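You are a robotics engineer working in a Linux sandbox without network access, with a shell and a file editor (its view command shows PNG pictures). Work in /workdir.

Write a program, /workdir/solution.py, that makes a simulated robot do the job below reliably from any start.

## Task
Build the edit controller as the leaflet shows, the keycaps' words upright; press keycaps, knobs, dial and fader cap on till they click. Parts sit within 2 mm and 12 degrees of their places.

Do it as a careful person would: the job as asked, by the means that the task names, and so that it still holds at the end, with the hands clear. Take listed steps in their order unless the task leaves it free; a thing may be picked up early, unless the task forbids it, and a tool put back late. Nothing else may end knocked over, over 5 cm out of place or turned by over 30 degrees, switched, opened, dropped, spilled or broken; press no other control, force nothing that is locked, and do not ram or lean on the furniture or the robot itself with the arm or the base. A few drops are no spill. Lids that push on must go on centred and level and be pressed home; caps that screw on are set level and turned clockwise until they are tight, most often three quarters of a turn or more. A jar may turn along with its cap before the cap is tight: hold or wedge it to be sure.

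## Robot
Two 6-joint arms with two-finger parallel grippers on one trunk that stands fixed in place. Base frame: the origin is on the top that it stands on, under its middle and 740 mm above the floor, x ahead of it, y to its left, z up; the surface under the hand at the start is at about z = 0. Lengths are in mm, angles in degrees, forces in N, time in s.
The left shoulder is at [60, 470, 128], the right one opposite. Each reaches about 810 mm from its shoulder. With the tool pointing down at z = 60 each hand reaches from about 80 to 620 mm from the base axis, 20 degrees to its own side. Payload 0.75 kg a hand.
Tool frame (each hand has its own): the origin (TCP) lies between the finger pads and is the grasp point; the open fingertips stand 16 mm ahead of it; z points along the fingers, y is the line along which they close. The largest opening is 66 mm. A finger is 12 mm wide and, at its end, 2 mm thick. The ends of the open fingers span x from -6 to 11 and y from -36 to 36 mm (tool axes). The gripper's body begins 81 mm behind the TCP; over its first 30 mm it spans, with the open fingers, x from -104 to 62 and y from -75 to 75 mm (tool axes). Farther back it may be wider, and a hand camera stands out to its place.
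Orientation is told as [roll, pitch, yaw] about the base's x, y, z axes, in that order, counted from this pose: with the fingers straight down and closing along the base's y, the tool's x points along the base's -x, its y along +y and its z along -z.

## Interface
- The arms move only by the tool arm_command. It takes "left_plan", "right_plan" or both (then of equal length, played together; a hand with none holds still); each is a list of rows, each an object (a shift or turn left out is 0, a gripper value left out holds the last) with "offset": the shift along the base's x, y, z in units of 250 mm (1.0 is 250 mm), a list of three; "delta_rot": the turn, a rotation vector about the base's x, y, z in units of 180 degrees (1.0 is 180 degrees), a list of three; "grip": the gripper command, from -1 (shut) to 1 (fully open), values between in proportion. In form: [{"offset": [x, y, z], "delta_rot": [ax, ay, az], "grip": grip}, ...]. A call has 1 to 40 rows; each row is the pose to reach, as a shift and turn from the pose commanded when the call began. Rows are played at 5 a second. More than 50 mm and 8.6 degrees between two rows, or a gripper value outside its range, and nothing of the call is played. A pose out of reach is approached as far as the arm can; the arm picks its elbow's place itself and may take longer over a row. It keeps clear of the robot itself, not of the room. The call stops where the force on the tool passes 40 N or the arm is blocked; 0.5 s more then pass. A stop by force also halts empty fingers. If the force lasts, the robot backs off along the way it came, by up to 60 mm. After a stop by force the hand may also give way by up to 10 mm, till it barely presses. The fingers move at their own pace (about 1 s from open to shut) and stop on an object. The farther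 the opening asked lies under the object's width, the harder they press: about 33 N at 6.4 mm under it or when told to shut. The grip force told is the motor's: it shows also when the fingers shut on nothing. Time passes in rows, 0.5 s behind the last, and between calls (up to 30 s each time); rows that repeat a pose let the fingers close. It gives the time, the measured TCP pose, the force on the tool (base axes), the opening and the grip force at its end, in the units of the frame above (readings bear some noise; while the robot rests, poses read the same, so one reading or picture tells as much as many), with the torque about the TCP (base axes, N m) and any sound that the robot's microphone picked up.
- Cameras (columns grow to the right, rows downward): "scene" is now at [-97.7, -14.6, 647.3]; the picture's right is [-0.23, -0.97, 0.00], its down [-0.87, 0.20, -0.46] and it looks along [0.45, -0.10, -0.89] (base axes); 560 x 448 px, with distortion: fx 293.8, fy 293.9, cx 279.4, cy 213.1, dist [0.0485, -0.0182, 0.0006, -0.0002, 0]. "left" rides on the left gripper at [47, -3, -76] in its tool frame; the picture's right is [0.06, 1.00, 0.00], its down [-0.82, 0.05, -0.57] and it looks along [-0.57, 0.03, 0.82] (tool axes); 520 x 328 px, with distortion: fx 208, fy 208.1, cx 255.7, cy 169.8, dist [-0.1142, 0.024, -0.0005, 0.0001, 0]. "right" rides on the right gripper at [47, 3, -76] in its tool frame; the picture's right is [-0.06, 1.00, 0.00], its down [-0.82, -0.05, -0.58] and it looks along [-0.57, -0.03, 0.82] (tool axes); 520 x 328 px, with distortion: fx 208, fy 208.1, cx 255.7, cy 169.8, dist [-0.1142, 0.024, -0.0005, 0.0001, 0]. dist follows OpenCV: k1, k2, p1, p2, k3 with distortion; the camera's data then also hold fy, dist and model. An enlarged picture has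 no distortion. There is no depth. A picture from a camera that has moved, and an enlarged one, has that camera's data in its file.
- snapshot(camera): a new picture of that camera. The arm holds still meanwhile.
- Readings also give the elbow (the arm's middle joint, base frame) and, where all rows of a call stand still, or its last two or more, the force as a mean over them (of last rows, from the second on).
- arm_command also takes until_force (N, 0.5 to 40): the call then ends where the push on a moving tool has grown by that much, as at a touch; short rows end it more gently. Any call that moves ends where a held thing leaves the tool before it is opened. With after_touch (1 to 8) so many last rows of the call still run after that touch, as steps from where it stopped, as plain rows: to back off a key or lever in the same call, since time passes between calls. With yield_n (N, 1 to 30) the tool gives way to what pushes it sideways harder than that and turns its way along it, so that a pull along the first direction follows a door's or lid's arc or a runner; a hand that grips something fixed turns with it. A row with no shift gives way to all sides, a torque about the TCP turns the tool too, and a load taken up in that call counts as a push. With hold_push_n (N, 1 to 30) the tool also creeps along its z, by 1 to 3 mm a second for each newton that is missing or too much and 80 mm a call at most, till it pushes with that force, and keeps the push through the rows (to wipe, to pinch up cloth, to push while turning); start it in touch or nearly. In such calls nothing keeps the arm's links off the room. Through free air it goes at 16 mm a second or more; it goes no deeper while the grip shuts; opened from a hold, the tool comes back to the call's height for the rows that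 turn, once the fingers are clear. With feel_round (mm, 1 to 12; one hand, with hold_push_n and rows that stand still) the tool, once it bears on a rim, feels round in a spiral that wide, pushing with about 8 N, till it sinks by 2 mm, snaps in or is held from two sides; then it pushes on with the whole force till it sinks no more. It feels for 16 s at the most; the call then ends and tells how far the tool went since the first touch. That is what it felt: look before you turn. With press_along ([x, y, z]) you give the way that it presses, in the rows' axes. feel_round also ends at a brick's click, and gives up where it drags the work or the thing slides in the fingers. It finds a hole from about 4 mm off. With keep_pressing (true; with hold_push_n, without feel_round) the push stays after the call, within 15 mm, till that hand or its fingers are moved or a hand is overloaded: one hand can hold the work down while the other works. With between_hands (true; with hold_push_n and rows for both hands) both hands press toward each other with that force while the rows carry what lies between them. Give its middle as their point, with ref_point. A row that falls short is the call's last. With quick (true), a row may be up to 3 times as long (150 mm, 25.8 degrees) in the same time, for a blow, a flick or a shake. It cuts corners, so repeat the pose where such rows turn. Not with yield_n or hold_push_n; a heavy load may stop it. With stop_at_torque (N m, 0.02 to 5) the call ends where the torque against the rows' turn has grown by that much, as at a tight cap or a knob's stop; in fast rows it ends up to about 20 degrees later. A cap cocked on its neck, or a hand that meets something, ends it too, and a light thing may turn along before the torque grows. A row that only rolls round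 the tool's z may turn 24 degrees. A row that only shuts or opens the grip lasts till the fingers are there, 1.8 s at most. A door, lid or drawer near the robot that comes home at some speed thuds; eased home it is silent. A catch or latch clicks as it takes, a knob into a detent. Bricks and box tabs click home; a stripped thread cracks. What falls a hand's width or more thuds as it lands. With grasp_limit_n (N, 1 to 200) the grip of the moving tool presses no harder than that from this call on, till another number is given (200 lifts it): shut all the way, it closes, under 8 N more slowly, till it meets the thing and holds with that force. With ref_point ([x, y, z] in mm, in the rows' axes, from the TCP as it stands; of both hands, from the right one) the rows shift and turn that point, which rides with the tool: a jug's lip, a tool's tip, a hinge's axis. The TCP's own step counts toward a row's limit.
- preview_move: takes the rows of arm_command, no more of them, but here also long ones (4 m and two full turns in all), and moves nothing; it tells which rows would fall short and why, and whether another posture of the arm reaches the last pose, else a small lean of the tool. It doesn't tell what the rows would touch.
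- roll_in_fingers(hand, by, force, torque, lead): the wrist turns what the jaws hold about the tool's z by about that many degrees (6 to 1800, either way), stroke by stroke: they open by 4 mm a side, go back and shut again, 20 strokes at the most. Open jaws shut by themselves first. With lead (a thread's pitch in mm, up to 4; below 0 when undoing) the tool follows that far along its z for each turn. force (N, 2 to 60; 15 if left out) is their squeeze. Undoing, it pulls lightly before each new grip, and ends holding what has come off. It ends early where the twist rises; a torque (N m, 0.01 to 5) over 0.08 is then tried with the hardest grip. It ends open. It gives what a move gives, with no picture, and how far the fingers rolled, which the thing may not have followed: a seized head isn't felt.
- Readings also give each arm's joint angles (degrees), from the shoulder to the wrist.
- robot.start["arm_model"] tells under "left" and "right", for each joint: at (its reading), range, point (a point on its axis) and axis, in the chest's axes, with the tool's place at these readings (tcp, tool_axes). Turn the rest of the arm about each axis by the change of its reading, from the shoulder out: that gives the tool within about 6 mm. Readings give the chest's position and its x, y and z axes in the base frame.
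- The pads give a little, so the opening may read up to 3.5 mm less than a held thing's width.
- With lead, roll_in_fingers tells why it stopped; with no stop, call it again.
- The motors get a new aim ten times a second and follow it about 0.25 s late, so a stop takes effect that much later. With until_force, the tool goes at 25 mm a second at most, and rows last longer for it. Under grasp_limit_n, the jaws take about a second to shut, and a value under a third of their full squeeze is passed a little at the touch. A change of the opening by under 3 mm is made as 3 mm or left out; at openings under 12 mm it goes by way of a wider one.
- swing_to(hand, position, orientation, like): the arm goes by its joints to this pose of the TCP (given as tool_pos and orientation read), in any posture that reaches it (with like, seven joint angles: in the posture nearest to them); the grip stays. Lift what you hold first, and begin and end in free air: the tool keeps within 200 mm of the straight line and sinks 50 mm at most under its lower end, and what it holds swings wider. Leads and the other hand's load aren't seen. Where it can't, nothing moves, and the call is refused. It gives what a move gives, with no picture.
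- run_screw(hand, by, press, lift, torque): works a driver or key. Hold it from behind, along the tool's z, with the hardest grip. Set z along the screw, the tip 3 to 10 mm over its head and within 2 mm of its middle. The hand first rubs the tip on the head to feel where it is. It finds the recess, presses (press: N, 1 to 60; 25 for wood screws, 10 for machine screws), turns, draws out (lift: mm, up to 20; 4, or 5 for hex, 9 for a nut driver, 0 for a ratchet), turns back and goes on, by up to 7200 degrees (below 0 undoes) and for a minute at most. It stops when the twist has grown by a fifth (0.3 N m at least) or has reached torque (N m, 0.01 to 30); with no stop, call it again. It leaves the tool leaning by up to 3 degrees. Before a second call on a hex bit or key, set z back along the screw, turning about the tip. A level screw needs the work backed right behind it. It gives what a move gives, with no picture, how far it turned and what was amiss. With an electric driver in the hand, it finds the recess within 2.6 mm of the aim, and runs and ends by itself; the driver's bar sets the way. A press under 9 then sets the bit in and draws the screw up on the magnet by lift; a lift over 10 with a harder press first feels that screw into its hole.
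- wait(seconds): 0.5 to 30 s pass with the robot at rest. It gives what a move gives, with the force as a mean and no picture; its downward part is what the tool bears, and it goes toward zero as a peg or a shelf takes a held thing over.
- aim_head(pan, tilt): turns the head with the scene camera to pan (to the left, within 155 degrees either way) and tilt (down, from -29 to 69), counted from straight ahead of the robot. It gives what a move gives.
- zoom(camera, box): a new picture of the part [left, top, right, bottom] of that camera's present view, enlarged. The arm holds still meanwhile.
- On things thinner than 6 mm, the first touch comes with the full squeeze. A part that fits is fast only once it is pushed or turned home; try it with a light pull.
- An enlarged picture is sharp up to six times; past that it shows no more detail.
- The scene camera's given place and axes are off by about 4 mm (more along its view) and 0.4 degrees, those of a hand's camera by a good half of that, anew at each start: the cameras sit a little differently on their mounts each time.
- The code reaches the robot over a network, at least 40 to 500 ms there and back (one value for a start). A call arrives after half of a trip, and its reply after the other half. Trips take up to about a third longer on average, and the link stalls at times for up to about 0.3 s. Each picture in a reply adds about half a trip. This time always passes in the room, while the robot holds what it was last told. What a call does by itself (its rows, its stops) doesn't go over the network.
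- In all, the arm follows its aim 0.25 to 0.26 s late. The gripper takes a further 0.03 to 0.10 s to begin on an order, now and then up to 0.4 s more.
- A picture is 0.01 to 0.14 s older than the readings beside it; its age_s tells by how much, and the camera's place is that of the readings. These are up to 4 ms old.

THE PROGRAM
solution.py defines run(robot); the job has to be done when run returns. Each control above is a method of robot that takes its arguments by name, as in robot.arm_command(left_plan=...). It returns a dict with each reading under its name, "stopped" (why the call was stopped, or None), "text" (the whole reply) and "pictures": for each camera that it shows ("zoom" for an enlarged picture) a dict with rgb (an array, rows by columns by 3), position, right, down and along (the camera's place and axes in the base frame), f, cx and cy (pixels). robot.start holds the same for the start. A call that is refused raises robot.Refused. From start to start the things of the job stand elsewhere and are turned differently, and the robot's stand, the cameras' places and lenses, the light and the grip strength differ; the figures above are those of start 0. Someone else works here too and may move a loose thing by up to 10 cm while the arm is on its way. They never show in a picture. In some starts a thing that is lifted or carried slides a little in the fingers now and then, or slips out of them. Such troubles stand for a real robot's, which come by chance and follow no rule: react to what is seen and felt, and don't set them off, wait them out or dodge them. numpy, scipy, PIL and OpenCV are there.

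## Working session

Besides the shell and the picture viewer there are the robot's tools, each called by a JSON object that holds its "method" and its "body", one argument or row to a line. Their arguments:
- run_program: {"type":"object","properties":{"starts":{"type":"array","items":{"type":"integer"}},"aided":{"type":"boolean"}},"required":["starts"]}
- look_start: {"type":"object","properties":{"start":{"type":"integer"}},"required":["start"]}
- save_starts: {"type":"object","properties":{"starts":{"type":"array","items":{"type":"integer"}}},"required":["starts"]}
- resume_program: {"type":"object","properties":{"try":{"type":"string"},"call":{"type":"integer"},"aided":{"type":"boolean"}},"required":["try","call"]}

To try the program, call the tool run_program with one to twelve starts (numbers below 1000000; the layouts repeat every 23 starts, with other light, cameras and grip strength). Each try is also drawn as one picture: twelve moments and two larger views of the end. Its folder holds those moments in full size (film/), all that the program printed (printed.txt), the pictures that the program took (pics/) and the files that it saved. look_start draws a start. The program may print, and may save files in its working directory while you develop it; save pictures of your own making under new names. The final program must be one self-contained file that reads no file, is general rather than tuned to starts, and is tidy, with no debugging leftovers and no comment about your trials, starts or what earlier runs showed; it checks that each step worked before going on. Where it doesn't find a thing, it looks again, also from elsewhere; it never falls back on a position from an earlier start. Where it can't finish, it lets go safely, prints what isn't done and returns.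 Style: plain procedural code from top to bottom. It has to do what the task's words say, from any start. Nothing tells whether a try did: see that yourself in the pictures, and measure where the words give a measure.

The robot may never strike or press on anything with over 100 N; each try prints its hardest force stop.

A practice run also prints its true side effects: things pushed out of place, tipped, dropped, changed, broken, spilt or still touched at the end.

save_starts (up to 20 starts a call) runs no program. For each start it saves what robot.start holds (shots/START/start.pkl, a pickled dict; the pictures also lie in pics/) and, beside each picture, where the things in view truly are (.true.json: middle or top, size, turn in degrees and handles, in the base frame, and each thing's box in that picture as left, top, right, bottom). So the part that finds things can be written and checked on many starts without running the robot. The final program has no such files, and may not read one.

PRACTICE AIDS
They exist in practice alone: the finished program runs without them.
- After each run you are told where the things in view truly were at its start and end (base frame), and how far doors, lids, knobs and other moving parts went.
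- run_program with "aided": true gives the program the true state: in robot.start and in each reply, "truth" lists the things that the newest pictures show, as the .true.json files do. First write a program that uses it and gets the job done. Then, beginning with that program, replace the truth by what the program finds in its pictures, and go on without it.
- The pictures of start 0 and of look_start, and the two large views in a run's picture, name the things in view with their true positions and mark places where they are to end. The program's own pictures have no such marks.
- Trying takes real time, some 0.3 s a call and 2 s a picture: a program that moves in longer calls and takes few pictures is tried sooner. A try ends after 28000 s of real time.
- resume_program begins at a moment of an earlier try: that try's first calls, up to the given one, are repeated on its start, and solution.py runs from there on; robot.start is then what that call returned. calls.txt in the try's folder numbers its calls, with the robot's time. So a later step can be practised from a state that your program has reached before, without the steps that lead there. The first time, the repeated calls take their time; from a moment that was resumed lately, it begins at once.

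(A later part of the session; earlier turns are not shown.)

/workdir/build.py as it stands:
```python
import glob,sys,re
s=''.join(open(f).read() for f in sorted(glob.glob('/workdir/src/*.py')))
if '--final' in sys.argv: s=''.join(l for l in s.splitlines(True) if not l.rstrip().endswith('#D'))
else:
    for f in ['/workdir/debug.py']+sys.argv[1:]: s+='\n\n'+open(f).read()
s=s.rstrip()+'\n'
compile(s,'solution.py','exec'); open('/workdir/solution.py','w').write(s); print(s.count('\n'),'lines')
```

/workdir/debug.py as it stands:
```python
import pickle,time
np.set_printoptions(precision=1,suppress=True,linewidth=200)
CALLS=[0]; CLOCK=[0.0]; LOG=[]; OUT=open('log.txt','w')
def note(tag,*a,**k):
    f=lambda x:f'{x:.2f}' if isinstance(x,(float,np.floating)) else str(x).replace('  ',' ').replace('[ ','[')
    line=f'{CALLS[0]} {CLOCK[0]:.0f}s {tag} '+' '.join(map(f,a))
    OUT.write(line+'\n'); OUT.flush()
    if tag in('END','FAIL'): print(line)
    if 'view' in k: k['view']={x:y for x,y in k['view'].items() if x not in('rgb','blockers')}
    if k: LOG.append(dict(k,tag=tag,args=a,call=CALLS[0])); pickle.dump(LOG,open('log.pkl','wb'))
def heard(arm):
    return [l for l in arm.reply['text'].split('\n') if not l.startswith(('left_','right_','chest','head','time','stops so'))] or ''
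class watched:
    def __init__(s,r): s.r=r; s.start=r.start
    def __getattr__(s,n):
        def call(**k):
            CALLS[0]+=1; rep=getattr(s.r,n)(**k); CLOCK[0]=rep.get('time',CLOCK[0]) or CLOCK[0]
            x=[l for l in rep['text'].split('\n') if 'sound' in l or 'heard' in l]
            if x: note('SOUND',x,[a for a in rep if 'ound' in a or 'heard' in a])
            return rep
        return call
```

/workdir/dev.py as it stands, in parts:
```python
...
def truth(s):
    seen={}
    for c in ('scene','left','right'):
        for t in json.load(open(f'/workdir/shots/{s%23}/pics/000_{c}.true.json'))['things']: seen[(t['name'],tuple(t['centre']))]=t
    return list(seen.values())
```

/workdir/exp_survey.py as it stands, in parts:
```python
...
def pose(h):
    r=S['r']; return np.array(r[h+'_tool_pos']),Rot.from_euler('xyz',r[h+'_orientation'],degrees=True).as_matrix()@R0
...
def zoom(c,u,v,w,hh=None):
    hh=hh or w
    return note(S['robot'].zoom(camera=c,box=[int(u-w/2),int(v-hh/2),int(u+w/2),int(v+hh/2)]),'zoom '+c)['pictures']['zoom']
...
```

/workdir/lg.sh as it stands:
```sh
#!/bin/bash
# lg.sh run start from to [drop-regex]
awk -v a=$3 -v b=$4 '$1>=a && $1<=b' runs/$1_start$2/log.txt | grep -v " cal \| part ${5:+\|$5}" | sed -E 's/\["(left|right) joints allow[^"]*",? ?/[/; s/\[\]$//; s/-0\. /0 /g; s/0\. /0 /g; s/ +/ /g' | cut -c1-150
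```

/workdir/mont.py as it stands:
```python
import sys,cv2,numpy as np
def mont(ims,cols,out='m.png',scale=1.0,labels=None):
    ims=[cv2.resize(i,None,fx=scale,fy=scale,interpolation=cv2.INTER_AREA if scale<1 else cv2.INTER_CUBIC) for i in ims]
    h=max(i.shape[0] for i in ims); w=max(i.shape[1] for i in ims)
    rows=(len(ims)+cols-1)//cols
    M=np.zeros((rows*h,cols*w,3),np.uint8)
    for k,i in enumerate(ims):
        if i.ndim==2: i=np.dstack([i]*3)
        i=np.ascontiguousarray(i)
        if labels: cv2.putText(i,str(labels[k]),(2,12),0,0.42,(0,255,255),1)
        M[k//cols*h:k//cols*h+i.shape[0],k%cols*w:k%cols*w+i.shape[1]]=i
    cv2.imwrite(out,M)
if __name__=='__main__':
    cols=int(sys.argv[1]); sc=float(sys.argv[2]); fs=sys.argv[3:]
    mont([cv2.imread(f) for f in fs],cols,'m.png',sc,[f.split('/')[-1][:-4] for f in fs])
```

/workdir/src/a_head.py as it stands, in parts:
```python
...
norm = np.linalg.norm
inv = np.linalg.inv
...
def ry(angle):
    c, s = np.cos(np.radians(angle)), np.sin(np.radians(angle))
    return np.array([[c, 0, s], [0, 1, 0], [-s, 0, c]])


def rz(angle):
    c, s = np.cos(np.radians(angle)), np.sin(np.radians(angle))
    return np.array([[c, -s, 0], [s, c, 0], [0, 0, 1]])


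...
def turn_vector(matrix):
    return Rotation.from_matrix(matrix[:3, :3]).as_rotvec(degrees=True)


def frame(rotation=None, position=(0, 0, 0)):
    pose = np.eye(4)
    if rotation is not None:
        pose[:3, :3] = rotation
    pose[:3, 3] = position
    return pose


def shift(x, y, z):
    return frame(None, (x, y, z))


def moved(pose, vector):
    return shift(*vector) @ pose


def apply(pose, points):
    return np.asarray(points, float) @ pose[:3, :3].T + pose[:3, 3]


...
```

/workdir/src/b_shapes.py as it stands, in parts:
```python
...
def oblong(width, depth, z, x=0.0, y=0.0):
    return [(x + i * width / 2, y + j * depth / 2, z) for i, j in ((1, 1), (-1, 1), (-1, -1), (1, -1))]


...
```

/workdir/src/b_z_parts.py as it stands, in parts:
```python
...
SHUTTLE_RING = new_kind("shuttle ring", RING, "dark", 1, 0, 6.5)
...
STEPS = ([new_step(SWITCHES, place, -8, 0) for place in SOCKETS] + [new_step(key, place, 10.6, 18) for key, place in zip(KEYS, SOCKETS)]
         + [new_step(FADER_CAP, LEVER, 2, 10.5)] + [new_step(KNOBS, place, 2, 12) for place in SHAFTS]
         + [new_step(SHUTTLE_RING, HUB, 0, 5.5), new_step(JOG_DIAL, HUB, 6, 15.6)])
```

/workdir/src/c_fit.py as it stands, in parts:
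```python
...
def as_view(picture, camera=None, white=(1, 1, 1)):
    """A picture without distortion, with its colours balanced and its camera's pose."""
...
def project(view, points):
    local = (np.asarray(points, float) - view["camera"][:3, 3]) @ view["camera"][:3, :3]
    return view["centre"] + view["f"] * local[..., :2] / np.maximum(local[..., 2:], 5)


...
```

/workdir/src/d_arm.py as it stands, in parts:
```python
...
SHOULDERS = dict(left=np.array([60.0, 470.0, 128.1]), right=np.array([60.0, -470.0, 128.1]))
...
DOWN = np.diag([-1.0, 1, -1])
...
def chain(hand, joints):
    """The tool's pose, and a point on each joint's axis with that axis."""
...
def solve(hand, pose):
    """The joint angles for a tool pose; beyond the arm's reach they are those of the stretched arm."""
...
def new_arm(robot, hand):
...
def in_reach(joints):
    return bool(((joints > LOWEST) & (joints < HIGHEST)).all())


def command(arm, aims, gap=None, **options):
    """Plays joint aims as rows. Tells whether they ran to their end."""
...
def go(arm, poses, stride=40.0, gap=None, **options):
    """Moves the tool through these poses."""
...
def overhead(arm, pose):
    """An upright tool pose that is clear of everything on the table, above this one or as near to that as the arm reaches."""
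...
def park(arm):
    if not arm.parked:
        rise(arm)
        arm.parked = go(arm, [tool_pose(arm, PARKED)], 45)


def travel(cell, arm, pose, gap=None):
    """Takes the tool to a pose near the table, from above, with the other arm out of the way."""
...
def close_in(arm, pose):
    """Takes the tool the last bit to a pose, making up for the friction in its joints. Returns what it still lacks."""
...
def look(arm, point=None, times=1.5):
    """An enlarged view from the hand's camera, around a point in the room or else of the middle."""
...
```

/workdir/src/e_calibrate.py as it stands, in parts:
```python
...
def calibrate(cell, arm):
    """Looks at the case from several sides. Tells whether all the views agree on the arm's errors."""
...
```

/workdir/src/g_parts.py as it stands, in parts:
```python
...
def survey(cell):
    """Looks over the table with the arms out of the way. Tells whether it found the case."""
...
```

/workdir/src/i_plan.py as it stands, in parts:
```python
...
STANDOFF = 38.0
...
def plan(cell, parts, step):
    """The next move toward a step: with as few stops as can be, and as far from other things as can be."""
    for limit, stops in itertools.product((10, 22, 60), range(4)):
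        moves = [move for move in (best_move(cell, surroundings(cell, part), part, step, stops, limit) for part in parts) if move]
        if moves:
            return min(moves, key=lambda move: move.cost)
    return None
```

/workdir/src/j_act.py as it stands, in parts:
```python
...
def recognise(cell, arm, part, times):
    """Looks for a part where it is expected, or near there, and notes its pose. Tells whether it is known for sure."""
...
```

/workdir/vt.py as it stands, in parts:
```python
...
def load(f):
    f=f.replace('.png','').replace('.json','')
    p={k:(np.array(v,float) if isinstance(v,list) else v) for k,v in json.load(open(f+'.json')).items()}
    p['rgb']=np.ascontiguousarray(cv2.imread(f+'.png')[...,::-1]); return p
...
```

```bash
cd /workdir; ls data/r14/16/pics | tail -40 | tr '\n' ' '; cat data/r14/16/printed.txt | tail -30 | cut -c1-250; ./lg.sh 014 1 380 999 " case \| SOUND" | grep -i -A4 "ring" | head -40
```

```text
683_scene.json 683_scene.png 684_zoom.json 684_zoom.png 685_zoom.json 685_zoom.png 686_zoom.json 686_zoom.png 687_zoom.json 687_zoom.png 688_zoom.json 688_zoom.png 689_zoom.json 689_zoom.png 690_zoom.json 690_zoom.png 691_zoom.json 691_zoom.png 692_zoom.json 692_zoom.png 693_zoom.json 693_zoom.png 694_zoom.json 694_zoom.png 695_zoom.json 695_zoom.png 697_zoom.json 697_zoom.png 703_zoom.json 703_zoom.png 704_zoom.json 704_zoom.png 714_zoom.json 714_zoom.png 715_zoom.json 715_zoom.png 718_zoom.json 718_zoom.png 719_zoom.json 719_zoom.png 672 804s END 16
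507 817s MOVE shuttle ring right 0.13 [349. -252. 35.2] 0.00 66 None
509 822s see shuttle ring 0.74 [-1.2 1.8 2.1 0.1 0 2.3]
511 826s closed in [-0.3 -0.3 0.1] [0.2 -0.2 1.4]
512 828s shut 31.50 57.60
529 838s survey 0.90 [273.4 -55.6 42.7 -0.1 -0.1 -91.9] [291.5 -53.7 15. 0 0 -0.3]
529 838s MOVE shuttle ring right 0.11 [350.9 -256.7 35.2] -0.00 66 None
531 849s see shuttle ring 0.73 [-1. 1.7 2. -0.6 -0.5 -0.4]
533 852s closed in [0.4 -0.4 -0.1] [1. 0.3 2.4]
534 854s shut 31.60 57.60
551 862s survey 0.94 [273.4 -55.6 42.7 -0.1 -0.1 -91.9] [291.5 -53.7 15. 0 0 -0.3]
551 862s MOVE shuttle ring right 0.11 [350.6 -257. 35.2] 0.00 66 None
553 873s see shuttle ring 0.73 [-1. 1.6 1.8 -0.7 -0.5 0.4]
555 877s closed in [0.8 0 -0.1] [0.5 0.4 1.4]
556 879s shut 31.50 57.60
573 887s survey 0.94 [273.4 -55.6 42.7 -0.1 -0.1 -91.9] [291.5 -53.7 15. 0 0 -0.3]
573 887s MOVE shuttle ring right 0.11 [349.6 -257.6 35.2] -0.00 66 None
575 898s see shuttle ring 0.72 [-1.3 1.3 1.7 -0.8 -0.4 2.1]
577 901s closed in [0.2 1. 0.1] [0.7 0.4 1.7]
578 903s shut 31.50 57.60
595 912s survey 0.94 [273.4 -55.6 42.7 -0.1 -0.1 -91.9] [291.5 -53.7 15. 0 0 -0.3]
595 912s MOVE shuttle ring right 0.11 [348.5 -258.8 35.2] 0.00 66 None
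597 923s see shuttle ring 0.72 [-0.7 1.9 2.3 -0.6 -0.4 -0.1]
599 926s closed in [0.9 0 0.2] [0.8 0 1.8]
600 928s shut 31.60 57.60
617 935s survey 0.94 [273.4 -55.6 42.7 -0.1 -0.1 -91.9] [291.5 -53.7 15. 0 0 -0.3]
617 935s MOVE shuttle ring right 0.11 [347.9 -258.9 35.2] -0.00 66 None
619 947s see shuttle ring 0.73 [-1.5 1.4 1.7 -0.8 -0.3 0 ]
621 950s closed in [0.6 -0.5 -0.3] [1.2 -0.4 2.1]
622 952s shut 31.60 57.60
639 960s survey 0.94 [273.4 -55.6 42.7 -0.1 -0.1 -91.9] [291.5 -53.7 15. 0 0 -0.3]
639 960s MOVE shuttle ring right 0.10 [342.5 -253. 35.2] 0.00 66 None
641 973s see shuttle ring 0.74 [-1.6 1.4 1.8 0.1 0 -0.9]
643 976s closed in [-1.2 0.1 -0.1] [1. -0.1 0.8]
644 978s shut 31.60 57.60
661 988s survey 0.94 [273.4 -55.6 42.7 -0.1 -0.1 -91.9] [291.5 -53.7 15. 0 0 -0.3]
661 988s MOVE shuttle ring right 0.10 [341. -253. 35.2] 0.00 66 None
663 1001s see shuttle ring 0.73 [-1.7 1.6 1.8 0.1 0 1.9]
665 1004s closed in [0.6 0.2 0.8] [1.2 1.2 1.4]
666 1006s shut 31.40 57.60
683 1016s survey 0.94 [273.4 -55.6 42.7 -0.1 -0.1 -91.9] [291.5 -53.7 15. 0 0 -0.3]
```

```bash
cd /workdir; cat > exp4.py <<'E'
def run(robot):
    robot = watched(robot)
    cell = SimpleNamespace(robot=robot, arms=[new_arm(robot, hand) for hand in SHOULDERS], board=None, case=None, parts=[], done=[])
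    robot.aim_head(pan=-3, tilt=62)
    survey(cell); arm=cell.arms[1]; calibrate(cell,arm)
    part=[p for p in cell.parts if p.kind is SHUTTLE_RING][0]
    move=plan(cell,[part],STEPS[15])
    travel(cell, arm, move.tool @ shift(0, 0, -STANDOFF), 66)
    recognise(cell, arm, part, 2)
    tool = part.pose @ inv(move.hold)
    close_in(arm,tool)
    for lim in (1.5,3,5,10,200):
        command(arm,[arm.aim]*3,0,grasp_limit_n=lim); a=arm.gap
        command(arm,[arm.aim]*5,0,grasp_limit_n=lim)
        note('lim',lim,a,arm.gap,arm.reply['right_grip_force'],heard(arm))
        look(arm,None,1.2)
        command(arm,[arm.aim]*5,66)
    go(arm,[tool@shift(0,0,-STANDOFF)],12)
    recognise(cell, arm, part, 2)
    centre=part.pose@inv(move.hold)
    tool=centre@shift(0,24.4,-1.5)
    go(arm,[tool@shift(0,0,-STANDOFF)],12,24)
    close_in(arm,tool)
    look(arm,None,1.2)
    command(arm,[arm.aim]*3,0); note('wall',arm.gap,arm.reply['right_grip_force'])
    command(arm,[arm.aim]*3,0); note('wall',arm.gap,arm.reply['right_grip_force'])
    look(arm,None,1.2)
    go(arm,[moved(tool,(0,0,50))],10); note('wall',arm.gap)
    look(arm,None,1.2)
    robot.zoom(camera='scene',box=(lambda c:[int(c[0]-40),int(c[1]-32),int(c[0]+40),int(c[1]+32)])(project(as_view(robot.snapshot(camera='scene')['pictures']['scene']),part.pose[:3,3]+(0,0,50))))
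    note('END')
E
python3 build.py exp4.py
```

```text
1407 lines
```

{"method": "run_program", "body": {
  "starts": [16]
}}

```text
start 16: the program ran to its end; ended at 86 s after 73 calls; force stops 0; side effects: ec ring is still touched; picture: runs/015_start16/film.png
truly, at the start (base frame, mm): controller case middle [275.0, -50.0, 37.0], turned -90.0 degrees; key switch middle [249.0, 250.0, 28.0], turned -73.0 degrees; key switch middle [237.0, 194.0, 28.0], turned -55.0 degrees; key switch middle [194.0, 249.0, 28.0], turned 138.0 degrees; key switch middle [271.0, 110.0, 28.0], turned -130.0 degrees; key switch middle [286.0, 253.0, 28.0], turned -101.0 degrees; key switch middle [323.0, 106.0, 28.0], turned 157.0 degrees; shuttle ring middle [350.0, -250.0, 21.0], turned -90.0 degrees; keycap middle [273.0, -295.0, 22.0], turned -99.0 degrees; keycap middle [191.0, -259.0, 22.0], turned 30.0 degrees; keycap middle [279.0, -338.0, 22.0], turned 50.0 degrees; keycap middle [215.0, -355.0, 22.0], turned -104.0 degrees; keycap middle [273.0, -235.0, 22.0], turned -82.0 degrees; keycap middle [194.0, -307.0, 22.0], turned 21.0 degrees; jog dial middle [331.0, -358.0, 25.0], turned 100.0 degrees; encoder knob middle [169.0, 176.0, 10.0], turned 90.0 degrees
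truly, at the end (base frame, mm): controller case middle [275.0, -50.0, 37.0], turned -90.0 degrees; key switch middle [249.0, 250.0, 28.0], turned -73.0 degrees; key switch middle [237.0, 194.0, 28.0], turned -55.0 degrees; key switch middle [194.0, 249.0, 28.0], turned 138.0 degrees; key switch middle [271.0, 110.0, 28.0], turned -130.0 degrees; key switch middle [286.0, 253.0, 28.0], turned -101.0 degrees; key switch middle [323.0, 106.0, 28.0], turned 157.0 degrees; shuttle ring middle [346.0, -251.0, 74.0], turned -85.0 degrees; keycap middle [273.0, -295.0, 22.0], turned -99.0 degrees; keycap middle [191.0, -259.0, 22.0], turned 30.0 degrees; keycap middle [279.0, -338.0, 22.0], turned 50.0 degrees; keycap middle [215.0, -355.0, 22.0], turned -104.0 degrees; keycap middle [273.0, -235.0, 22.0], turned -82.0 degrees; keycap middle [194.0, -307.0, 22.0], turned 21.0 degrees; jog dial middle [331.0, -358.0, 25.0], turned 100.0 degrees; encoder knob middle [169.0, 176.0, 10.0], turned 90.0 degrees
73 85s END
```

```bash
cd /workdir; grep -v " cal \| part " runs/015_start16/log.txt | cut -c1-200; ls runs/015_start16/pics/*.png | tail -10; python3 mont.py 3 1 $(ls runs/015_start16/pics/*_zoom.png | tail -10 | sed -n '2p;4p;5p;7p;9p;10p')
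```

```text
20 9s survey 0.95 [273.8 -53.5 43.2  0.1  0.1 -90. ] [289. -53.1 15.  0.  0.  -0. ]
36 41s calibrated right 7 [0.7 0.8 0.5 0.9 1.5 0.4 0.7] [0.5 -0.1 0.2 -1.5 -0.1 0.7 -0.6 -0.4 -2.7 0.1 -0.  0. -0.5 -1.8 0.1 -0. -0.  0.1]
38 44s see shuttle ring 0.73 [-1.1 1.8 1.1 -0.3 -0.  1.3]
42 50s lim 1.50 54.70 54.70 1.30 ["right joints allow a turn about the tool's z of: [270.0, -70.0]"]
46 56s lim 3 50.20 50.20 3.60 ["right joints allow a turn about the tool's z of: [270.0, -70.0]"]
50 61s lim 5 48.20 48.00 5.10 ["right joints allow a turn about the tool's z of: [270.0, -70.0]"]
54 67s lim 10 49.10 44.10 8.20 ["right joints allow a turn about the tool's z of: [270.0, -70.0]"]
58 72s lim 200 33.20 33.10 30.30 ["right joints allow a turn about the tool's z of: [270.0, -70.0]"]
62 76s see shuttle ring 0.74 [-2.9 -1.9 -0.3 0.1 0. -3.2]
67 82s wall 8.60 32.70
68 83s wall 8.50 32.50
70 85s wall 8.50
73 85s END 
runs/015_start16/pics/055_zoom.png
runs/015_start16/pics/060_zoom.png
runs/015_start16/pics/065_zoom.png
runs/015_start16/pics/070_zoom.png
runs/015_start16/pics/073_zoom.png
runs/015_start16/pics/078_zoom.png
runs/015_start16/pics/082_zoom.png
runs/015_start16/pics/084_zoom.png
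runs/015_start16/pics/085_scene.png
runs/015_start16/pics/086_zoom.png
```

View /workdir/m.png

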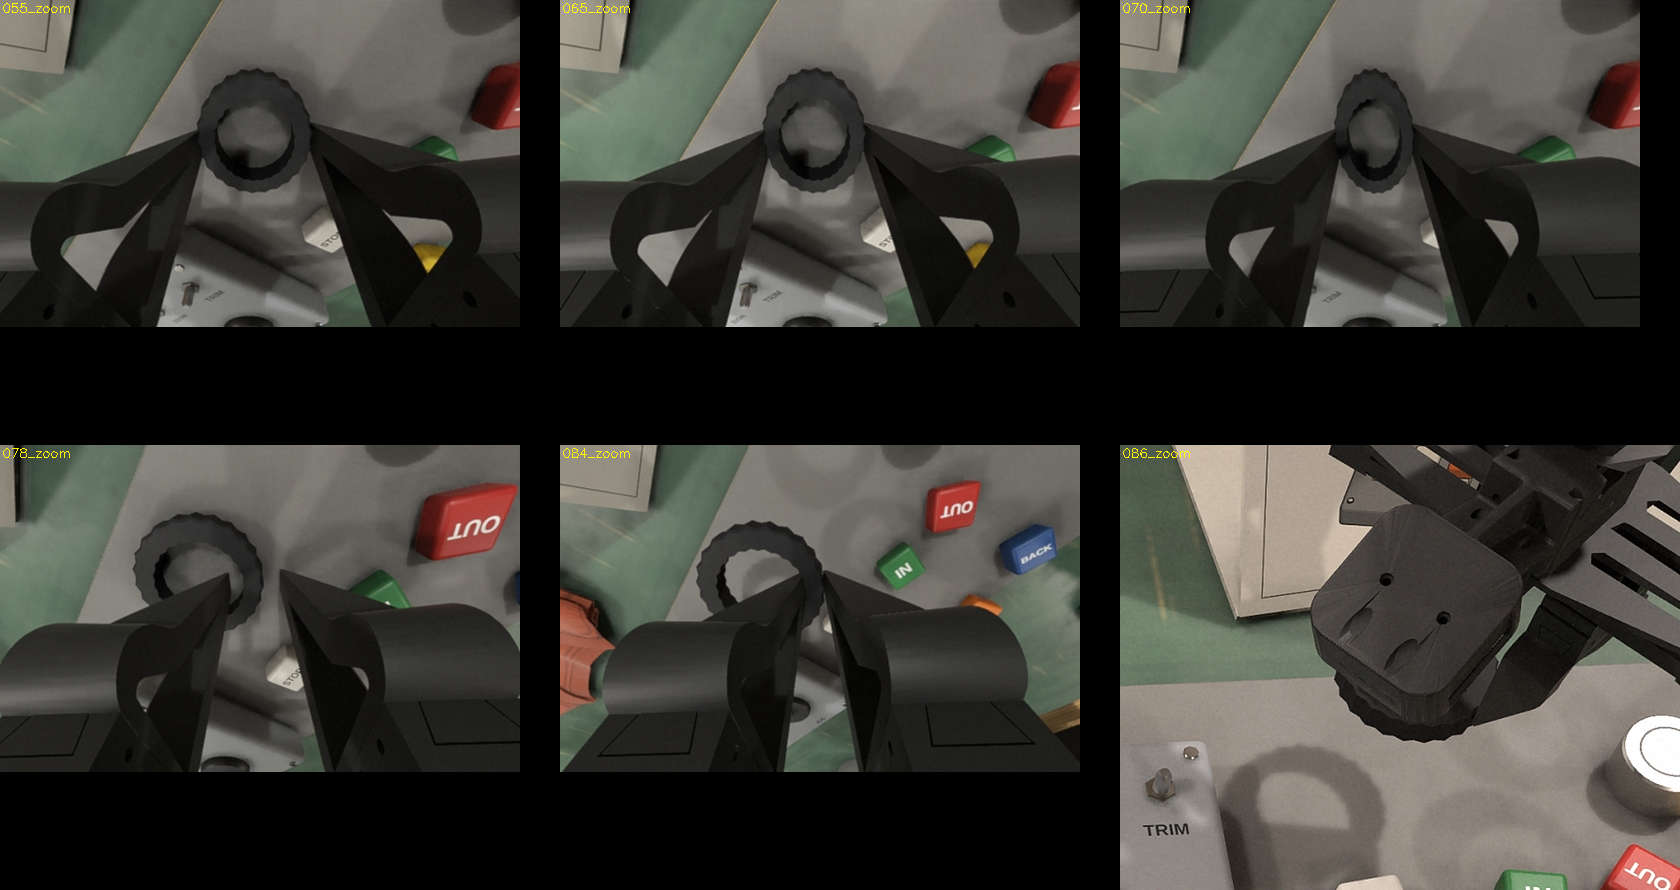

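```bash
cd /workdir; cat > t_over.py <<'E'
from dev import *
for s in range(23):
    t=[x for x in truth(s) if 'case' in x['name']][0]
    if s==0: print(t)
    c=np.array(t['centre']); yaw=t.get('turn_deg',t.get('turn',t.get('yaw')))
    T=frame(rz(yaw),c)
    seats=apply(T,[st.seat[:3,3] for st in STEPS[6:16]])
    cor=apply(T,oblong(260,136,0))
    print(s,c,yaw,t.get('size'),'seat x',seats[:,0].min().round(),seats[:,0].max().round(),'corner x',cor[:,0].min().round(),cor[:,0].max().round())
E
python3 t_over.py; for s in 1 16 13 12; do grep -B1 -A1 SOUND runs/014_start$s/log.txt | grep "press\|set on" | awk 'NR%2==0' | sed -E 's/\["(left|right) joints allow[^"]*",? ?/[/' | cut -c1-110; done
```

```text
{'name': 'controller case', 'centre': [275.0, -50.0, 37.0], 'size': [260.0, 136.0, 43.0], 'yaw': -90.0, 'tilt': 0, 'foot_top_z': [15.0, 58.0], 'box': [301, -10, 517, 89]}
0 [275. -50.  37.] -90.0 [260.0, 136.0, 43.0] seat x 249.0 319.0 corner x 207.0 343.0
1 [275. -50.  37.] -90.0 [260.0, 136.0, 43.0] seat x 249.0 319.0 corner x 207.0 343.0
2 [275. -50.  37.] -90.0 [260.0, 136.0, 43.0] seat x 249.0 319.0 corner x 207.0 343.0
3 [232. -69.  37.] 97.0 [260.0, 136.0, 43.0] seat x 175.0 270.0 corner x 149.0 315.0
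4 [219. -38.  37.] 126.0 [260.0, 136.0, 43.0] seat x 120.0 299.0 corner x 88.0 350.0
5 [275. -50.  37.] -90.0 [260.0, 136.0, 43.0] seat x 249.0 319.0 corner x 207.0 343.0
6 [269. -62.  37.] -74.0 [260.0, 136.0, 43.0] seat x 216.0 341.0 corner x 168.0 370.0
7 [225.   0.  37.] -90.0 [260.0, 136.0, 43.0] seat x 199.0 269.0 corner x 157.0 293.0
8 [249. -67.  37.] -90.0 [260.0, 136.0, 43.0] seat x 223.0 293.0 corner x 181.0 317.0
9 [228. -61.  37.] 46.0 [260.0, 136.0, 43.0] seat x 140.0 303.0 corner x 89.0 367.0
10 [275. -50.  37.] -90.0 [260.0, 136.0, 43.0] seat x 249.0 319.0 corner x 207.0 343.0
11 [225.   0.  37.] -90.0 [260.0, 136.0, 43.0] seat x 199.0 269.0 corner x 157.0 293.0
12 [275. -50.  37.] -90.0 [260.0, 136.0, 43.0] seat x 249.0 319.0 corner x 207.0 343.0
13 [275. -50.  37.] -90.0 [260.0, 136.0, 43.0] seat x 249.0 319.0 corner x 207.0 343.0
14 [179. -58.  32.] -93.0 [260.0, 136.0, 43.0] seat x 153.0 220.0 corner x 104.0 254.0
15 [219. -65.  35.] -150.0 [260.0, 136.0, 43.0] seat x 134.0 319.0 corner x 72.0 366.0
16 [275. -50.  37.] -90.0 [260.0, 136.0, 43.0] seat x 249.0 319.0 corner x 207.0 343.0
17 [244. -32.  37.] 147.0 [260.0, 136.0, 43.0] seat x 129.0 342.0 corner x 98.0 390.0
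18 [200. -57.  34.] -132.0 [260.0, 136.0, 43.0] seat x 127.0 286.0 corner x 62.0 338.0
19 [237. -41.  37.] 137.0 [260.0, 136.0, 43.0] seat x 128.0 328.0 corner x 96.0 378.0
20 [228. -56.  37.] 138.0 [260.0, 136.0, 43.0] seat x 118.0 320.0 corner x 86.0 370.0
21 [266.  19.  35.] -179.0 [260.0, 136.0, 43.0] seat x 159.0 366.0 corner x 135.0 397.0
22 [275. -50.  37.] -90.0 [260.0, 136.0, 43.0] seat x 249.0 319.0 corner x 207.0 343.0
223 356s press 25 [0.1 0.1 1.7 0.1 0.1 0. ] [-3.3 -8.2 25.4] ['heard: snap']
266 433s press 25 [0.6 -0.1 -0.5 0.1 0.1 -0.1] [-0.2 -0.6 26.7] ['heard: snap']
292 472s press 25 [0.2 -0.4 0.  0.1 0.2 -0. ] [2.4 3.3 28.4] ['heard: snap']
314 506s press 16 [0.1 -0.2 0.7 0.  0.1 -0.1] [-1. -4.1 17.2] ['heard: snap']
341 546s press 20 [0.3 -0. -0.7 0.1 -0. -0.2] [1.  4.7 23.8] ['heard: snap']
411 662s press 25 [-0. -0.1 0. -0.3 -0.5 -0.1] [2.1 3.1 22.1] ['heard: snap']
451 728s press 20 [0.2 0.1 -1.9 0.1 -0.2 -0. ] [1.5 1.7 16.5] ['heard: snap']
498 808s press 25 [0.2 -0.2 0.  0.7 -0.1 -0. ] [3.7 5. 21.8] ['heard: snap']
700 1053s press 16 [-0.1 0.3 3.9 0.3 -0.6 -0. ] [0.7 1.6 18.8] ['heard: snap']
189 245s press 8 [-0.4 0.7 1.3 0.1 0.4 -0. ] [-0.9 -4.3 9.5] ['heard: snap']
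218 282s press 20 [0.6 0.1 0.3 0.1 0.1 -0. ] [-0.1 0.9 21.8] ['heard: snap']
241 314s press 12 [0.  0.1 1.1 -0.  0.1 -0.1] [0.4 1.5 14.1] ['heard: snap']
268 348s press 25 [-0.1 0.  1.5 0.1 0.2 0.1] [1.3 2.8 30.8] ['heard: snap']
293 379s press 20 [0.4 -0.1 -0.  0.1 0.  0.1] [-1. -3.1 20. ] ['heard: snap']
318 412s press 25 [0.3 -0.1 1.2 0.2 0.3 -0.1] [1.  1.8 23.6] ['heard: snap']
360 470s press 25 [0.1 0.3 -1.4 0.2 0.3 -0.1] [2.8 3.6 26.7] ['heard: snap']
403 530s press 16 [-0. -0.2 0.2 0.3 -0.1 0.2] [2.  3.7 16.4] ['heard: snap']
663 795s press 30 [-0.1 0.8 -1.8 0.2 -0.2 -0. ] [3.8 5.8 23.9] ['heard: snap']
197 322s press 20 [-0.2 0.4 1.2 0.2 0.3 -0.2] [-0.3 -2.3 21. ] ['heard: snap']
566 1124s press 8 [0.2 0.3 1.8 0.3 0.4 -0.1] [1.5 2.4 11.7] ['heard: snap']
```

```bash
cd /workdir; ./lg.sh 014 12 50 330 " case \| SOUND\| hold \| press \| seated" | cut -c1-120 | head -90; grep " part " runs/014_start12/log.txt | head -17
```

```text
51 97s calibrated right 7 [1. 0.8 1.2 0.9 1. 1. 0.6] [0.7 -0.2 -0.1 0.5 -3.3 2.1 0.7 1.9 -1.2 0 0 0 -11.1 0.4 0 0 0.1 -0
51 97s MOVE switch left 0.88 [293.3 186.1 42.1] -0.00 34.00 None
54 104s see switch 0.84 [-0.8 1. 3.1 0.1 -0.1 0.3]
56 107s closed in [-0.4 -0.2 -0.6] [0.7 -0.3 1. ]
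57 108s shut 16.60 18.00
62 118s set on switch 0 [0.9 -1.8 7.9 -0.6 -0.5 -0.1] [0.5 -2. 11.6] 
66 125s set on switch 1 [0.4 0.7 3.8 -0.4 -0.2 -0.2] [0.3 -2.6 5.4] 
74 132s after switch 0.79 [0 0.6 0.2 0.5 0 0 ]
74 132s MOVE switch left 0.89 [223.3 267.7 42.2] 0.00 34.00 None
76 135s see switch 0.84 [-0.8 0 3.6 0.4 -0.1 0.4]
79 139s closed in [-0.7 -0.2 -1. ] [0.9 -0.4 1.1]
80 140s shut 16.60 18.00
85 150s set on switch 0 [-0.3 0.4 2.5 0.2 0 -0.2] [-0.6 -1.3 1.3] 
93 157s after switch 0.82 [-0.1 0.4 0.1 0.5 0.1 -0.2]
93 157s MOVE switch left 1.18 [225.8 157.1 42.1] 0.00 34.00 None
95 161s see switch 0.84 [-0.6 0.5 3.2 0.2 0 -0.1]
99 166s closed in [-0.1 0.4 -1.9] [1.1 -1.4 0.6]
100 167s shut 16.60 18.00
105 177s set on switch 0 [0.1 0.1 1.5 -0.1 -0.1 -0.3] [-1.7 1.1 1.6] 
113 183s after switch 0.81 [-0.2 0.2 0.2 0.3 -0.1 -0.1]
113 183s MOVE switch left 0.89 [210.3 194.2 42.1] 0.00 34.00 None
115 187s see switch 0.83 [-0.5 0.7 3.1 -0.1 -0.4 0 ]
117 190s closed in [-0.3 -0.2 0 ] [0.6 -0.8 1.3]
118 191s shut 16.60 18.00
123 200s set on switch 0 [-1.9 -0.9 7.2 -0.4 0.7 -0.1] [1. -3.4 10.5] 
127 206s set on switch 1 [0.3 0 3.5 -0.3 0.6 0 ] [-0.1 -2.7 2.4] 
135 213s after switch 0.81 [0.6 0.4 0.2 0 -0.5 -0.3]
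135 213s inspect switch right 2.11
140 225s see switch 0.82 [-0.1 4. -2.8 2. 1.4 -0.2]
140 225s locate 2 0.40 [7.7 11.5 11.5 -40.9 -84.5 140.6]
140 225s MOVE switch left 5.90 [150.3 -43.7 25.2] -45.00 34.00 [115. 100 0.]
146 242s see switch 0.74 [0.2 -1.9 4.8 -2. -1.5 0.2]
150 248s closed in [-9. 5.8 13.4] [-0.3 0.2 0.5]
150 248s shut 33.90 18.00
167 256s survey 0.94 [271.2 -47.6 43.1 0.2 0.2 -89.8] [286.3 -46.8 15. 0 0 0.1]
167 256s inspect switch right 2.11
170 293s see switch 0.82 [-0.5 4.3 -2.8 2.2 1.4 -0.2]
170 293s locate 2 0.38 [-4.2 42.5 -41.1 0 0 0 ]
170 293s MOVE switch left 5.92 [150.3 -43.3 25.6] -45.00 34.00 [115. 100 0.]
176 311s see switch 0.74 [0.1 -2.2 5.8 -1.4 -1.6 0 ]
180 316s closed in [-10 2.2 10.2] [1.3 -0.4 0.6]
180 316s shut 33.90 18.00
197 324s survey 0.94 [271.1 -47.6 43.1 0.2 0.2 -89.8] [286.3 -46.8 15. 0 0 0.1]
197 324s inspect switch right 2.11
200 361s see switch 0.82 [-0.6 4.5 -3.1 2.2 1.8 0 ]
200 361s locate 2 0.44 [-0.9 17.6 6.6 53.9 -41.5 83.2]
200 361s MOVE switch left 5.92 [150.6 -43.4 25.8] -45.00 34.00 [115. 100 0.]
206 379s see switch 0.74 [0.5 -2.6 4.6 -2.1 -2.1 0 ]
210 384s closed in [-7.6 5. 12. ] [-0.4 -1. 1.4]
210 384s shut 33.90 18.00
227 392s survey 0.94 [271.2 -47.6 43.1 0.2 0.2 -89.8] [286.3 -46.8 15. 0 0 0.1]
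227 392s inspect switch right 2.12
230 430s see switch 0.82 [0.3 3.7 -2. 1.9 1.2 -0.1]
230 430s locate 2 0.41 [-0.4 17.2 7.1 53.5 -41.1 84.4]
230 430s MOVE switch left 5.88 [149.4 -43.9 25.1] -45.00 34.00 [115. 100 0.]
236 448s see switch 0.73 [-0.7 -2. 4.4 -1.9 -2.1 0.4]
240 453s closed in [-9.6 2.8 10 ] [-0.3 -2.6 0.8]
240 453s shut 33.90 18.00
257 461s survey 0.94 [271.2 -47.6 43.1 0.2 0.2 -89.8] [286.3 -46.8 15. 0 0 0.1]
257 461s inspect switch right 2.12
260 499s see switch 0.83 [-1.1 4.5 -1.7 2. 0.8 -0.1]
260 499s locate 2 0.39 [-1.8 17.5 7.9 54.2 -40.1 84.6]
260 499s MOVE switch left 5.89 [149.4 -42.3 25.8] -45.00 34.00 [115. 100 0.]
266 516s see switch 0.72 [0.7 -3.3 3.7 -1.7 -1.7 0.2]
270 522s closed in [-9. 2.8 10.6] [0.8 -2.5 1.3]
270 522s shut 33.90 18.00
287 530s survey 0.94 [271.2 -47.6 43.1 0.2 0.2 -89.8] [286.3 -46.8 15. 0 0 0.1]
287 530s inspect switch right 2.12
290 567s see switch 0.82 [-0.3 4.6 -3. 2. 1. -0.2]
290 567s locate 1 0.39 [-0.9 16.8 7.2 54.1 -39. 84.5]
290 567s MOVE switch left 5.88 [150.5 -43.5 25.9] -45.00 34.00 [115. 100 0.]
296 583s see switch 0.75 [0.1 -2.8 5.1 -1.8 -1.1 0 ]
300 588s closed in [-9. 3. 9.9] [0.3 -2.1 1.4]
300 588s shut 33.90 18.00
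317 596s survey 0.94 [271.2 -47.6 43.1 0.2 0.2 -89.8] [286.3 -46.8 15. 0 0 0.1]
317 596s inspect switch right 2.11
320 632s see switch 0.82 [-0.5 4.2 -2.7 2.1 1.1 0 ]
320 632s locate 2 0.39 [-0.9 17. 7.1 52.3 -42.3 83.7]
320 632s MOVE switch left 5.90 [150.3 -43.2 25.5] -45.00 34.00 [115. 100 0.]
326 649s see switch 0.74 [0.6 -2.8 4.7 -2.1 -1.5 -0.1]
330 654s closed in [-8.4 2.5 9.4] [-0.6 -1.1 1.3]
330 654s shut 33.90 18.00
20 10s part PLAY keycap 1.09 [212.1 -293.2  15. ] 0.01 True
20 10s part STOP keycap 1.09 [270.1 -233.  15.1] 0.01 True
20 10s part MARK keycap 1.09 [222.9 -213.  15. ] 0.02 True
20 10s part BACK keycap 1.08 [191.1 -336.3  15.1] 0.04 True
20 10s part OUT keycap 1.07 [290.4 -365.1  15. ] 0.05 True
20 10s part IN keycap 0.92 [291.3 -317.  15.1] 0.07 True
20 10s part switch 0.89 [289.5 187.3 15.1] 0.09 True
20 10s part jog dial 0.89 [339.6 -338.2  14.9] 0.05 True
20 10s part knob 0.88 [337.7 148.2 15. ] 0.03 True
20 10s part switch 0.88 [211.1 198.1 15.1] 0.01 True
20 10s part knob 0.87 [266.3 146.  15. ] 0.12 True
20 10s part switch 0.85 [222.2 158.9 15.1] 0.18 True
20 10s part fader cap 0.85 [266.2 252.5 15. ] 0.23 True
20 10s part shuttle ring 0.83 [331.7 -258.2  14.8] 0.83 True
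20 10s part switch 0.79 [222.1 271.5 15.2] 0.33 True
20 10s part switch 0.75 [167.3 -47.  9. ] 89.98 True
20 10s part switch 0.68 [164.4 177.  9.1] 89.94 True
```

```bash
cd /workdir; cat > t_x.py <<'E'
from dev import *
L=pickle.load(open('data/r14/12/log.pkl','rb'))
for e in L:
    if e['tag']=='see' and e['call'] in(140,146):
        print(e['call'],e['view']['camera'],e['pose'],sep='\n')
        if e['call']==146:
            arm=SimpleNamespace(mount=None)
            axes = Rotation.from_matrix(np.array([[0.06, 1, 0], [-0.82, 0.05, -0.572], [-0.572, 0.033, 0.82]]).T).as_matrix()
            tool=e['view']['camera']@inv(frame(axes,(47.2,-3,-76.3)))
            for d in (0,38):
                t=tool@shift(0,0,d); print(t, solve('left',t), chain('left',solve('left',t))[1])
E
python3 t_x.py; sed -n '144,152p' data/r14/12/calls.txt; ls data/r14/12/pics | sed -n '130,150p' | tr '\n' ' '; python3 - <<'E'
import pickle
s=pickle.load(open('/workdir/shots/12/start.pkl','rb'))
print(s.keys())
for j in s['arm_model']['left']['joints'] if isinstance(s['arm_model']['left'],dict) and 'joints' in s['arm_model']['left'] else [s['arm_model']['left']]: print(j)
E
```

```text
140
[[ -0.06  -0.65  -0.76 276.18]
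 [ -1.     0.05   0.04 -47.76]
 [  0.01   0.76  -0.65 143.64]
 [  0.     0.     0.     1.  ]]
[[ -0.19  -0.03  -0.98 169.99]
 [ -0.98   0.     0.19 -47.44]
 [ -0.     1.    -0.04  12.96]
 [  0.     0.     0.     1.  ]]
146
[[  0.09   0.28   0.96  38.53]
 [  1.    -0.02  -0.08 -30.35]
 [ -0.     0.96  -0.28  89.06]
 [  0.     0.     0.     1.  ]]
[[ -0.21   0.    -0.98 165.31]
 [ -0.98   0.     0.21 -46.71]
 [  0.     1.     0.    10.93]
 [  0.     0.     0.     1.  ]]
[[ -0.77   0.13   0.62 122.87]
 [  0.12   0.99  -0.06 -37.57]
 [ -0.63   0.03  -0.78  59.19]
 [  0.     0.     0.     1.  ]] [ -97.08   36.17   77.46   40.91   72.91 -103.64] [[ 60.   470.   128.1 ]
 [ 60.   470.   128.1 ]
 [ 32.23 246.58 335.12]
 [ -1.67 -26.17 214.88]
 [ -1.67 -26.17 214.88]
 [ -1.67 -26.17 214.88]]
[[ -0.77   0.13   0.62 146.57]
 [  0.12   0.99  -0.06 -39.74]
 [ -0.63   0.03  -0.78  29.56]
 [  0.     0.     0.     1.  ]] [ -94.36   38.75   78.97   42.4    68.22 -104.57] [[ 60.   470.   128.1 ]
 [ 60.   470.   128.1 ]
 [ 42.21 236.46 324.8 ]
 [ 22.03 -28.34 185.25]
 [ 22.03 -28.34 185.25]
 [ 22.03 -28.34 185.25]]
144 241.2 s arm_command
145 242.4 s arm_command
146 242.6 s zoom
147 244.9 s arm_command
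148 245.8 s arm_command
149 246.8 s arm_command
150 247.7 s arm_command
151 249.4 s arm_command
152 251.3 s arm_command
171_zoom.png 181_scene.json 181_scene.png 182_zoom.json 182_zoom.png 183_zoom.json 183_zoom.png 184_zoom.json 184_zoom.png 185_zoom.json 185_zoom.png 186_zoom.json 186_zoom.png 187_zoom.json 187_zoom.png 188_zoom.json 188_zoom.png 189_zoom.json 189_zoom.png 190_zoom.json 190_zoom.png dict_keys(['stopped', 'text', 'time', 'left_tool_pos', 'left_orientation', 'left_contact_force', 'left_torque', 'left_finger_gap', 'left_grip_force', 'left_joint angles', 'left_elbow', 'right_tool_pos', 'right_orientation', 'right_contact_force', 'right_torque', 'right_finger_gap', 'right_grip_force', 'right_joint angles', 'right_elbow', 'chest position', 'chest axes', 'head pan, tilt', 'pictures', 'arm_model'])
{'at': [55.9, 45.95, 0.0, 16.74, 0.02, 118.67, 55.57], 'range': [[-175.0, 175.0], [-104.0, 70.0], [0.0, 0.0], [2.0, 178.0], [-175.0, 175.0], [-105.0, 126.0], [-175.0, 175.0]], 'point': [[60.0, 470.0, -48.0], [60.0, 470.0, 0.0], [60.0, 470.0, 0.0], [204.1, 257.2, 165.8], [303.7, 110.0, 257.6], [353.5, 36.5, 303.5], [352.1, 38.5, 198.8]], 'axis': [[0.0, 0.0, -1.0], [0.828, 0.5607, 0.0], [0.0, 0.0, 0.0], [0.828, 0.5607, 0.0], [-0.4982, 0.7357, -0.4589], [0.8281, 0.5605, -0.0003], [0.0135, -0.0194, 0.9997]], 'slides': [False, False, False, False, False, False, False], 'tcp': [350.9, 40.3, 103.8], 'tool_axes': [[-0.9999, 0.005, 0.0128], [0.0052, 0.9998, 0.0193], [-0.0127, 0.0194, -0.9997]]}
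```

View /workdir/data/r14/12/film.png

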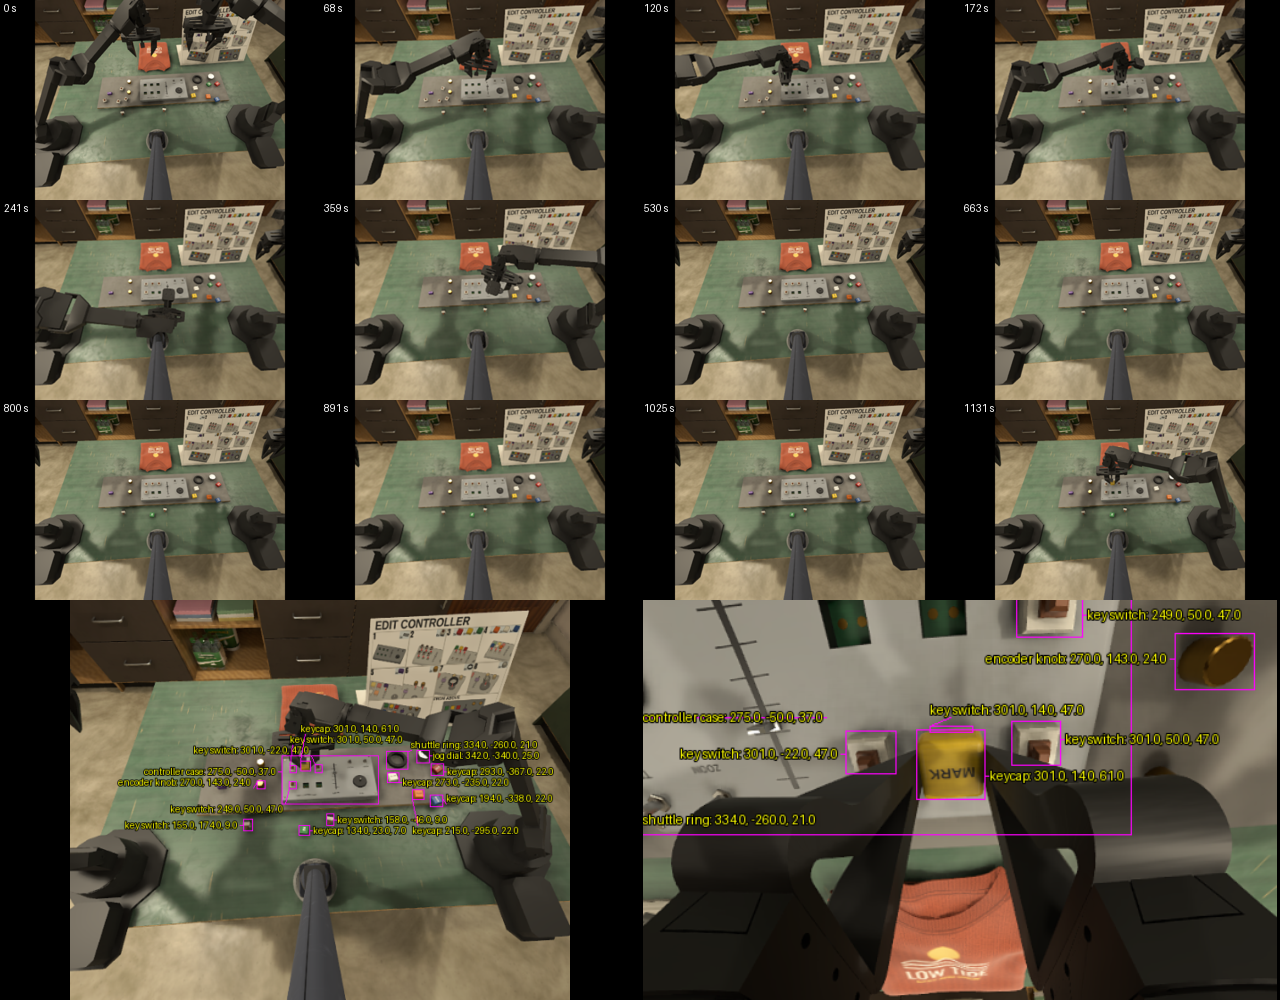

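```bash
cd /workdir; cat > exp5.py <<'E'
def run(robot):
    arms=[new_arm(robot, hand) for hand in SHOULDERS]
    for a in arms: park(a)
    rng=np.random.default_rng(0); out=[]
    for arm in arms:
        n=0
        while n<160:
            tool=frame(rz(rng.uniform(0,360))@DOWN@ry(rng.uniform(-55,45)),(rng.uniform(40,190),rng.uniform(-130,130),rng.uniform(22,70)))
            q=solve(arm.hand,tool); w=tool[:3,3]-199.7*tool[:3,2]
            if not in_reach(q) or norm(w[:2])>130: continue
            n+=1
            start=chain(arm.hand,arm.aim)[0]
            rows=[dict(offset=((p[:3,3]-start[:3,3])/250).tolist(),delta_rot=(turn_vector(p@inv(start))/180).tolist()) for p in (overhead(arm,tool),tool)]
            try: t=robot.preview_move(**{arm.hand+'_plan':rows})['text']
            except robot.Refused as e: t='REF '+str(e)
            out.append((arm.hand,tool,t))
    pickle.dump(out,open('prev.pkl','wb'))
    print(out[0][2],out[1][2])
E
python3 build.py exp5.py
```

```text
1394 lines
```

{"method": "run_program", "body": {
  "starts": [12]
}}

```text
start 12: the program ran to its end; ended at 79 s after 326 calls; force stops 0; side effects: none; picture: runs/016_start12/film.png
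truly, at the start (base frame, mm): controller case middle [275.0, -50.0, 37.0], turned -90.0 degrees; key switch middle [155.0, 174.0, 9.0], turned 179.0 degrees; key switch middle [215.0, 195.0, 28.0], turned -102.0 degrees; key switch middle [226.0, 268.0, 28.0], turned -70.0 degrees; key switch middle [226.0, 156.0, 28.0], turned -117.0 degrees; key switch middle [293.0, 184.0, 28.0], turned 74.0 degrees; key switch middle [158.0, -46.0, 9.0], turned -102.0 degrees; shuttle ring middle [334.0, -260.0, 21.0], turned 179.0 degrees; keycap middle [294.0, -319.0, 22.0], turned 28.0 degrees; keycap middle [226.0, -215.0, 22.0], turned 7.0 degrees; keycap middle [293.0, -367.0, 22.0], turned -58.0 degrees; keycap middle [194.0, -338.0, 22.0], turned -165.0 degrees; keycap middle [273.0, -235.0, 22.0], turned -82.0 degrees; keycap middle [215.0, -295.0, 22.0], turned -94.0 degrees; jog dial middle [342.0, -340.0, 25.0], turned -90.0 degrees; encoder knob middle [270.0, 143.0, 24.0], turned -118.0 degrees
truly, at the end (base frame, mm): controller case middle [275.0, -50.0, 37.0], turned -90.0 degrees; key switch middle [155.0, 174.0, 9.0], turned 179.0 degrees; key switch middle [215.0, 195.0, 28.0], turned -102.0 degrees; key switch middle [226.0, 268.0, 28.0], turned -70.0 degrees; key switch middle [226.0, 156.0, 28.0], turned -117.0 degrees; key switch middle [293.0, 184.0, 28.0], turned 74.0 degrees; key switch middle [158.0, -46.0, 9.0], turned -102.0 degrees; shuttle ring middle [334.0, -260.0, 21.0], turned 179.0 degrees; keycap middle [294.0, -319.0, 22.0], turned 28.0 degrees; keycap middle [226.0, -215.0, 22.0], turned 7.0 degrees; keycap middle [293.0, -367.0, 22.0], turned -58.0 degrees; keycap middle [194.0, -338.0, 22.0], turned -165.0 degrees; keycap middle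 [273.0, -235.0, 22.0], turned -82.0 degrees; keycap middle [215.0, -295.0, 22.0], turned -94.0 degrees; jog dial middle [342.0, -340.0, 25.0], turned -90.0 degrees; encoder knob middle [270.0, 143.0, 24.0], turned -118.0 degrees
every row is in reach left hand would fall short: row 2 (row 2: the arm would meet the robot's body; short by 3.0 mm and 2.0 degrees; no clear posture reaches the last pose from here; it does with the tool turned by [-11.0, -2.0, -10.0] degrees about the base axes)
```

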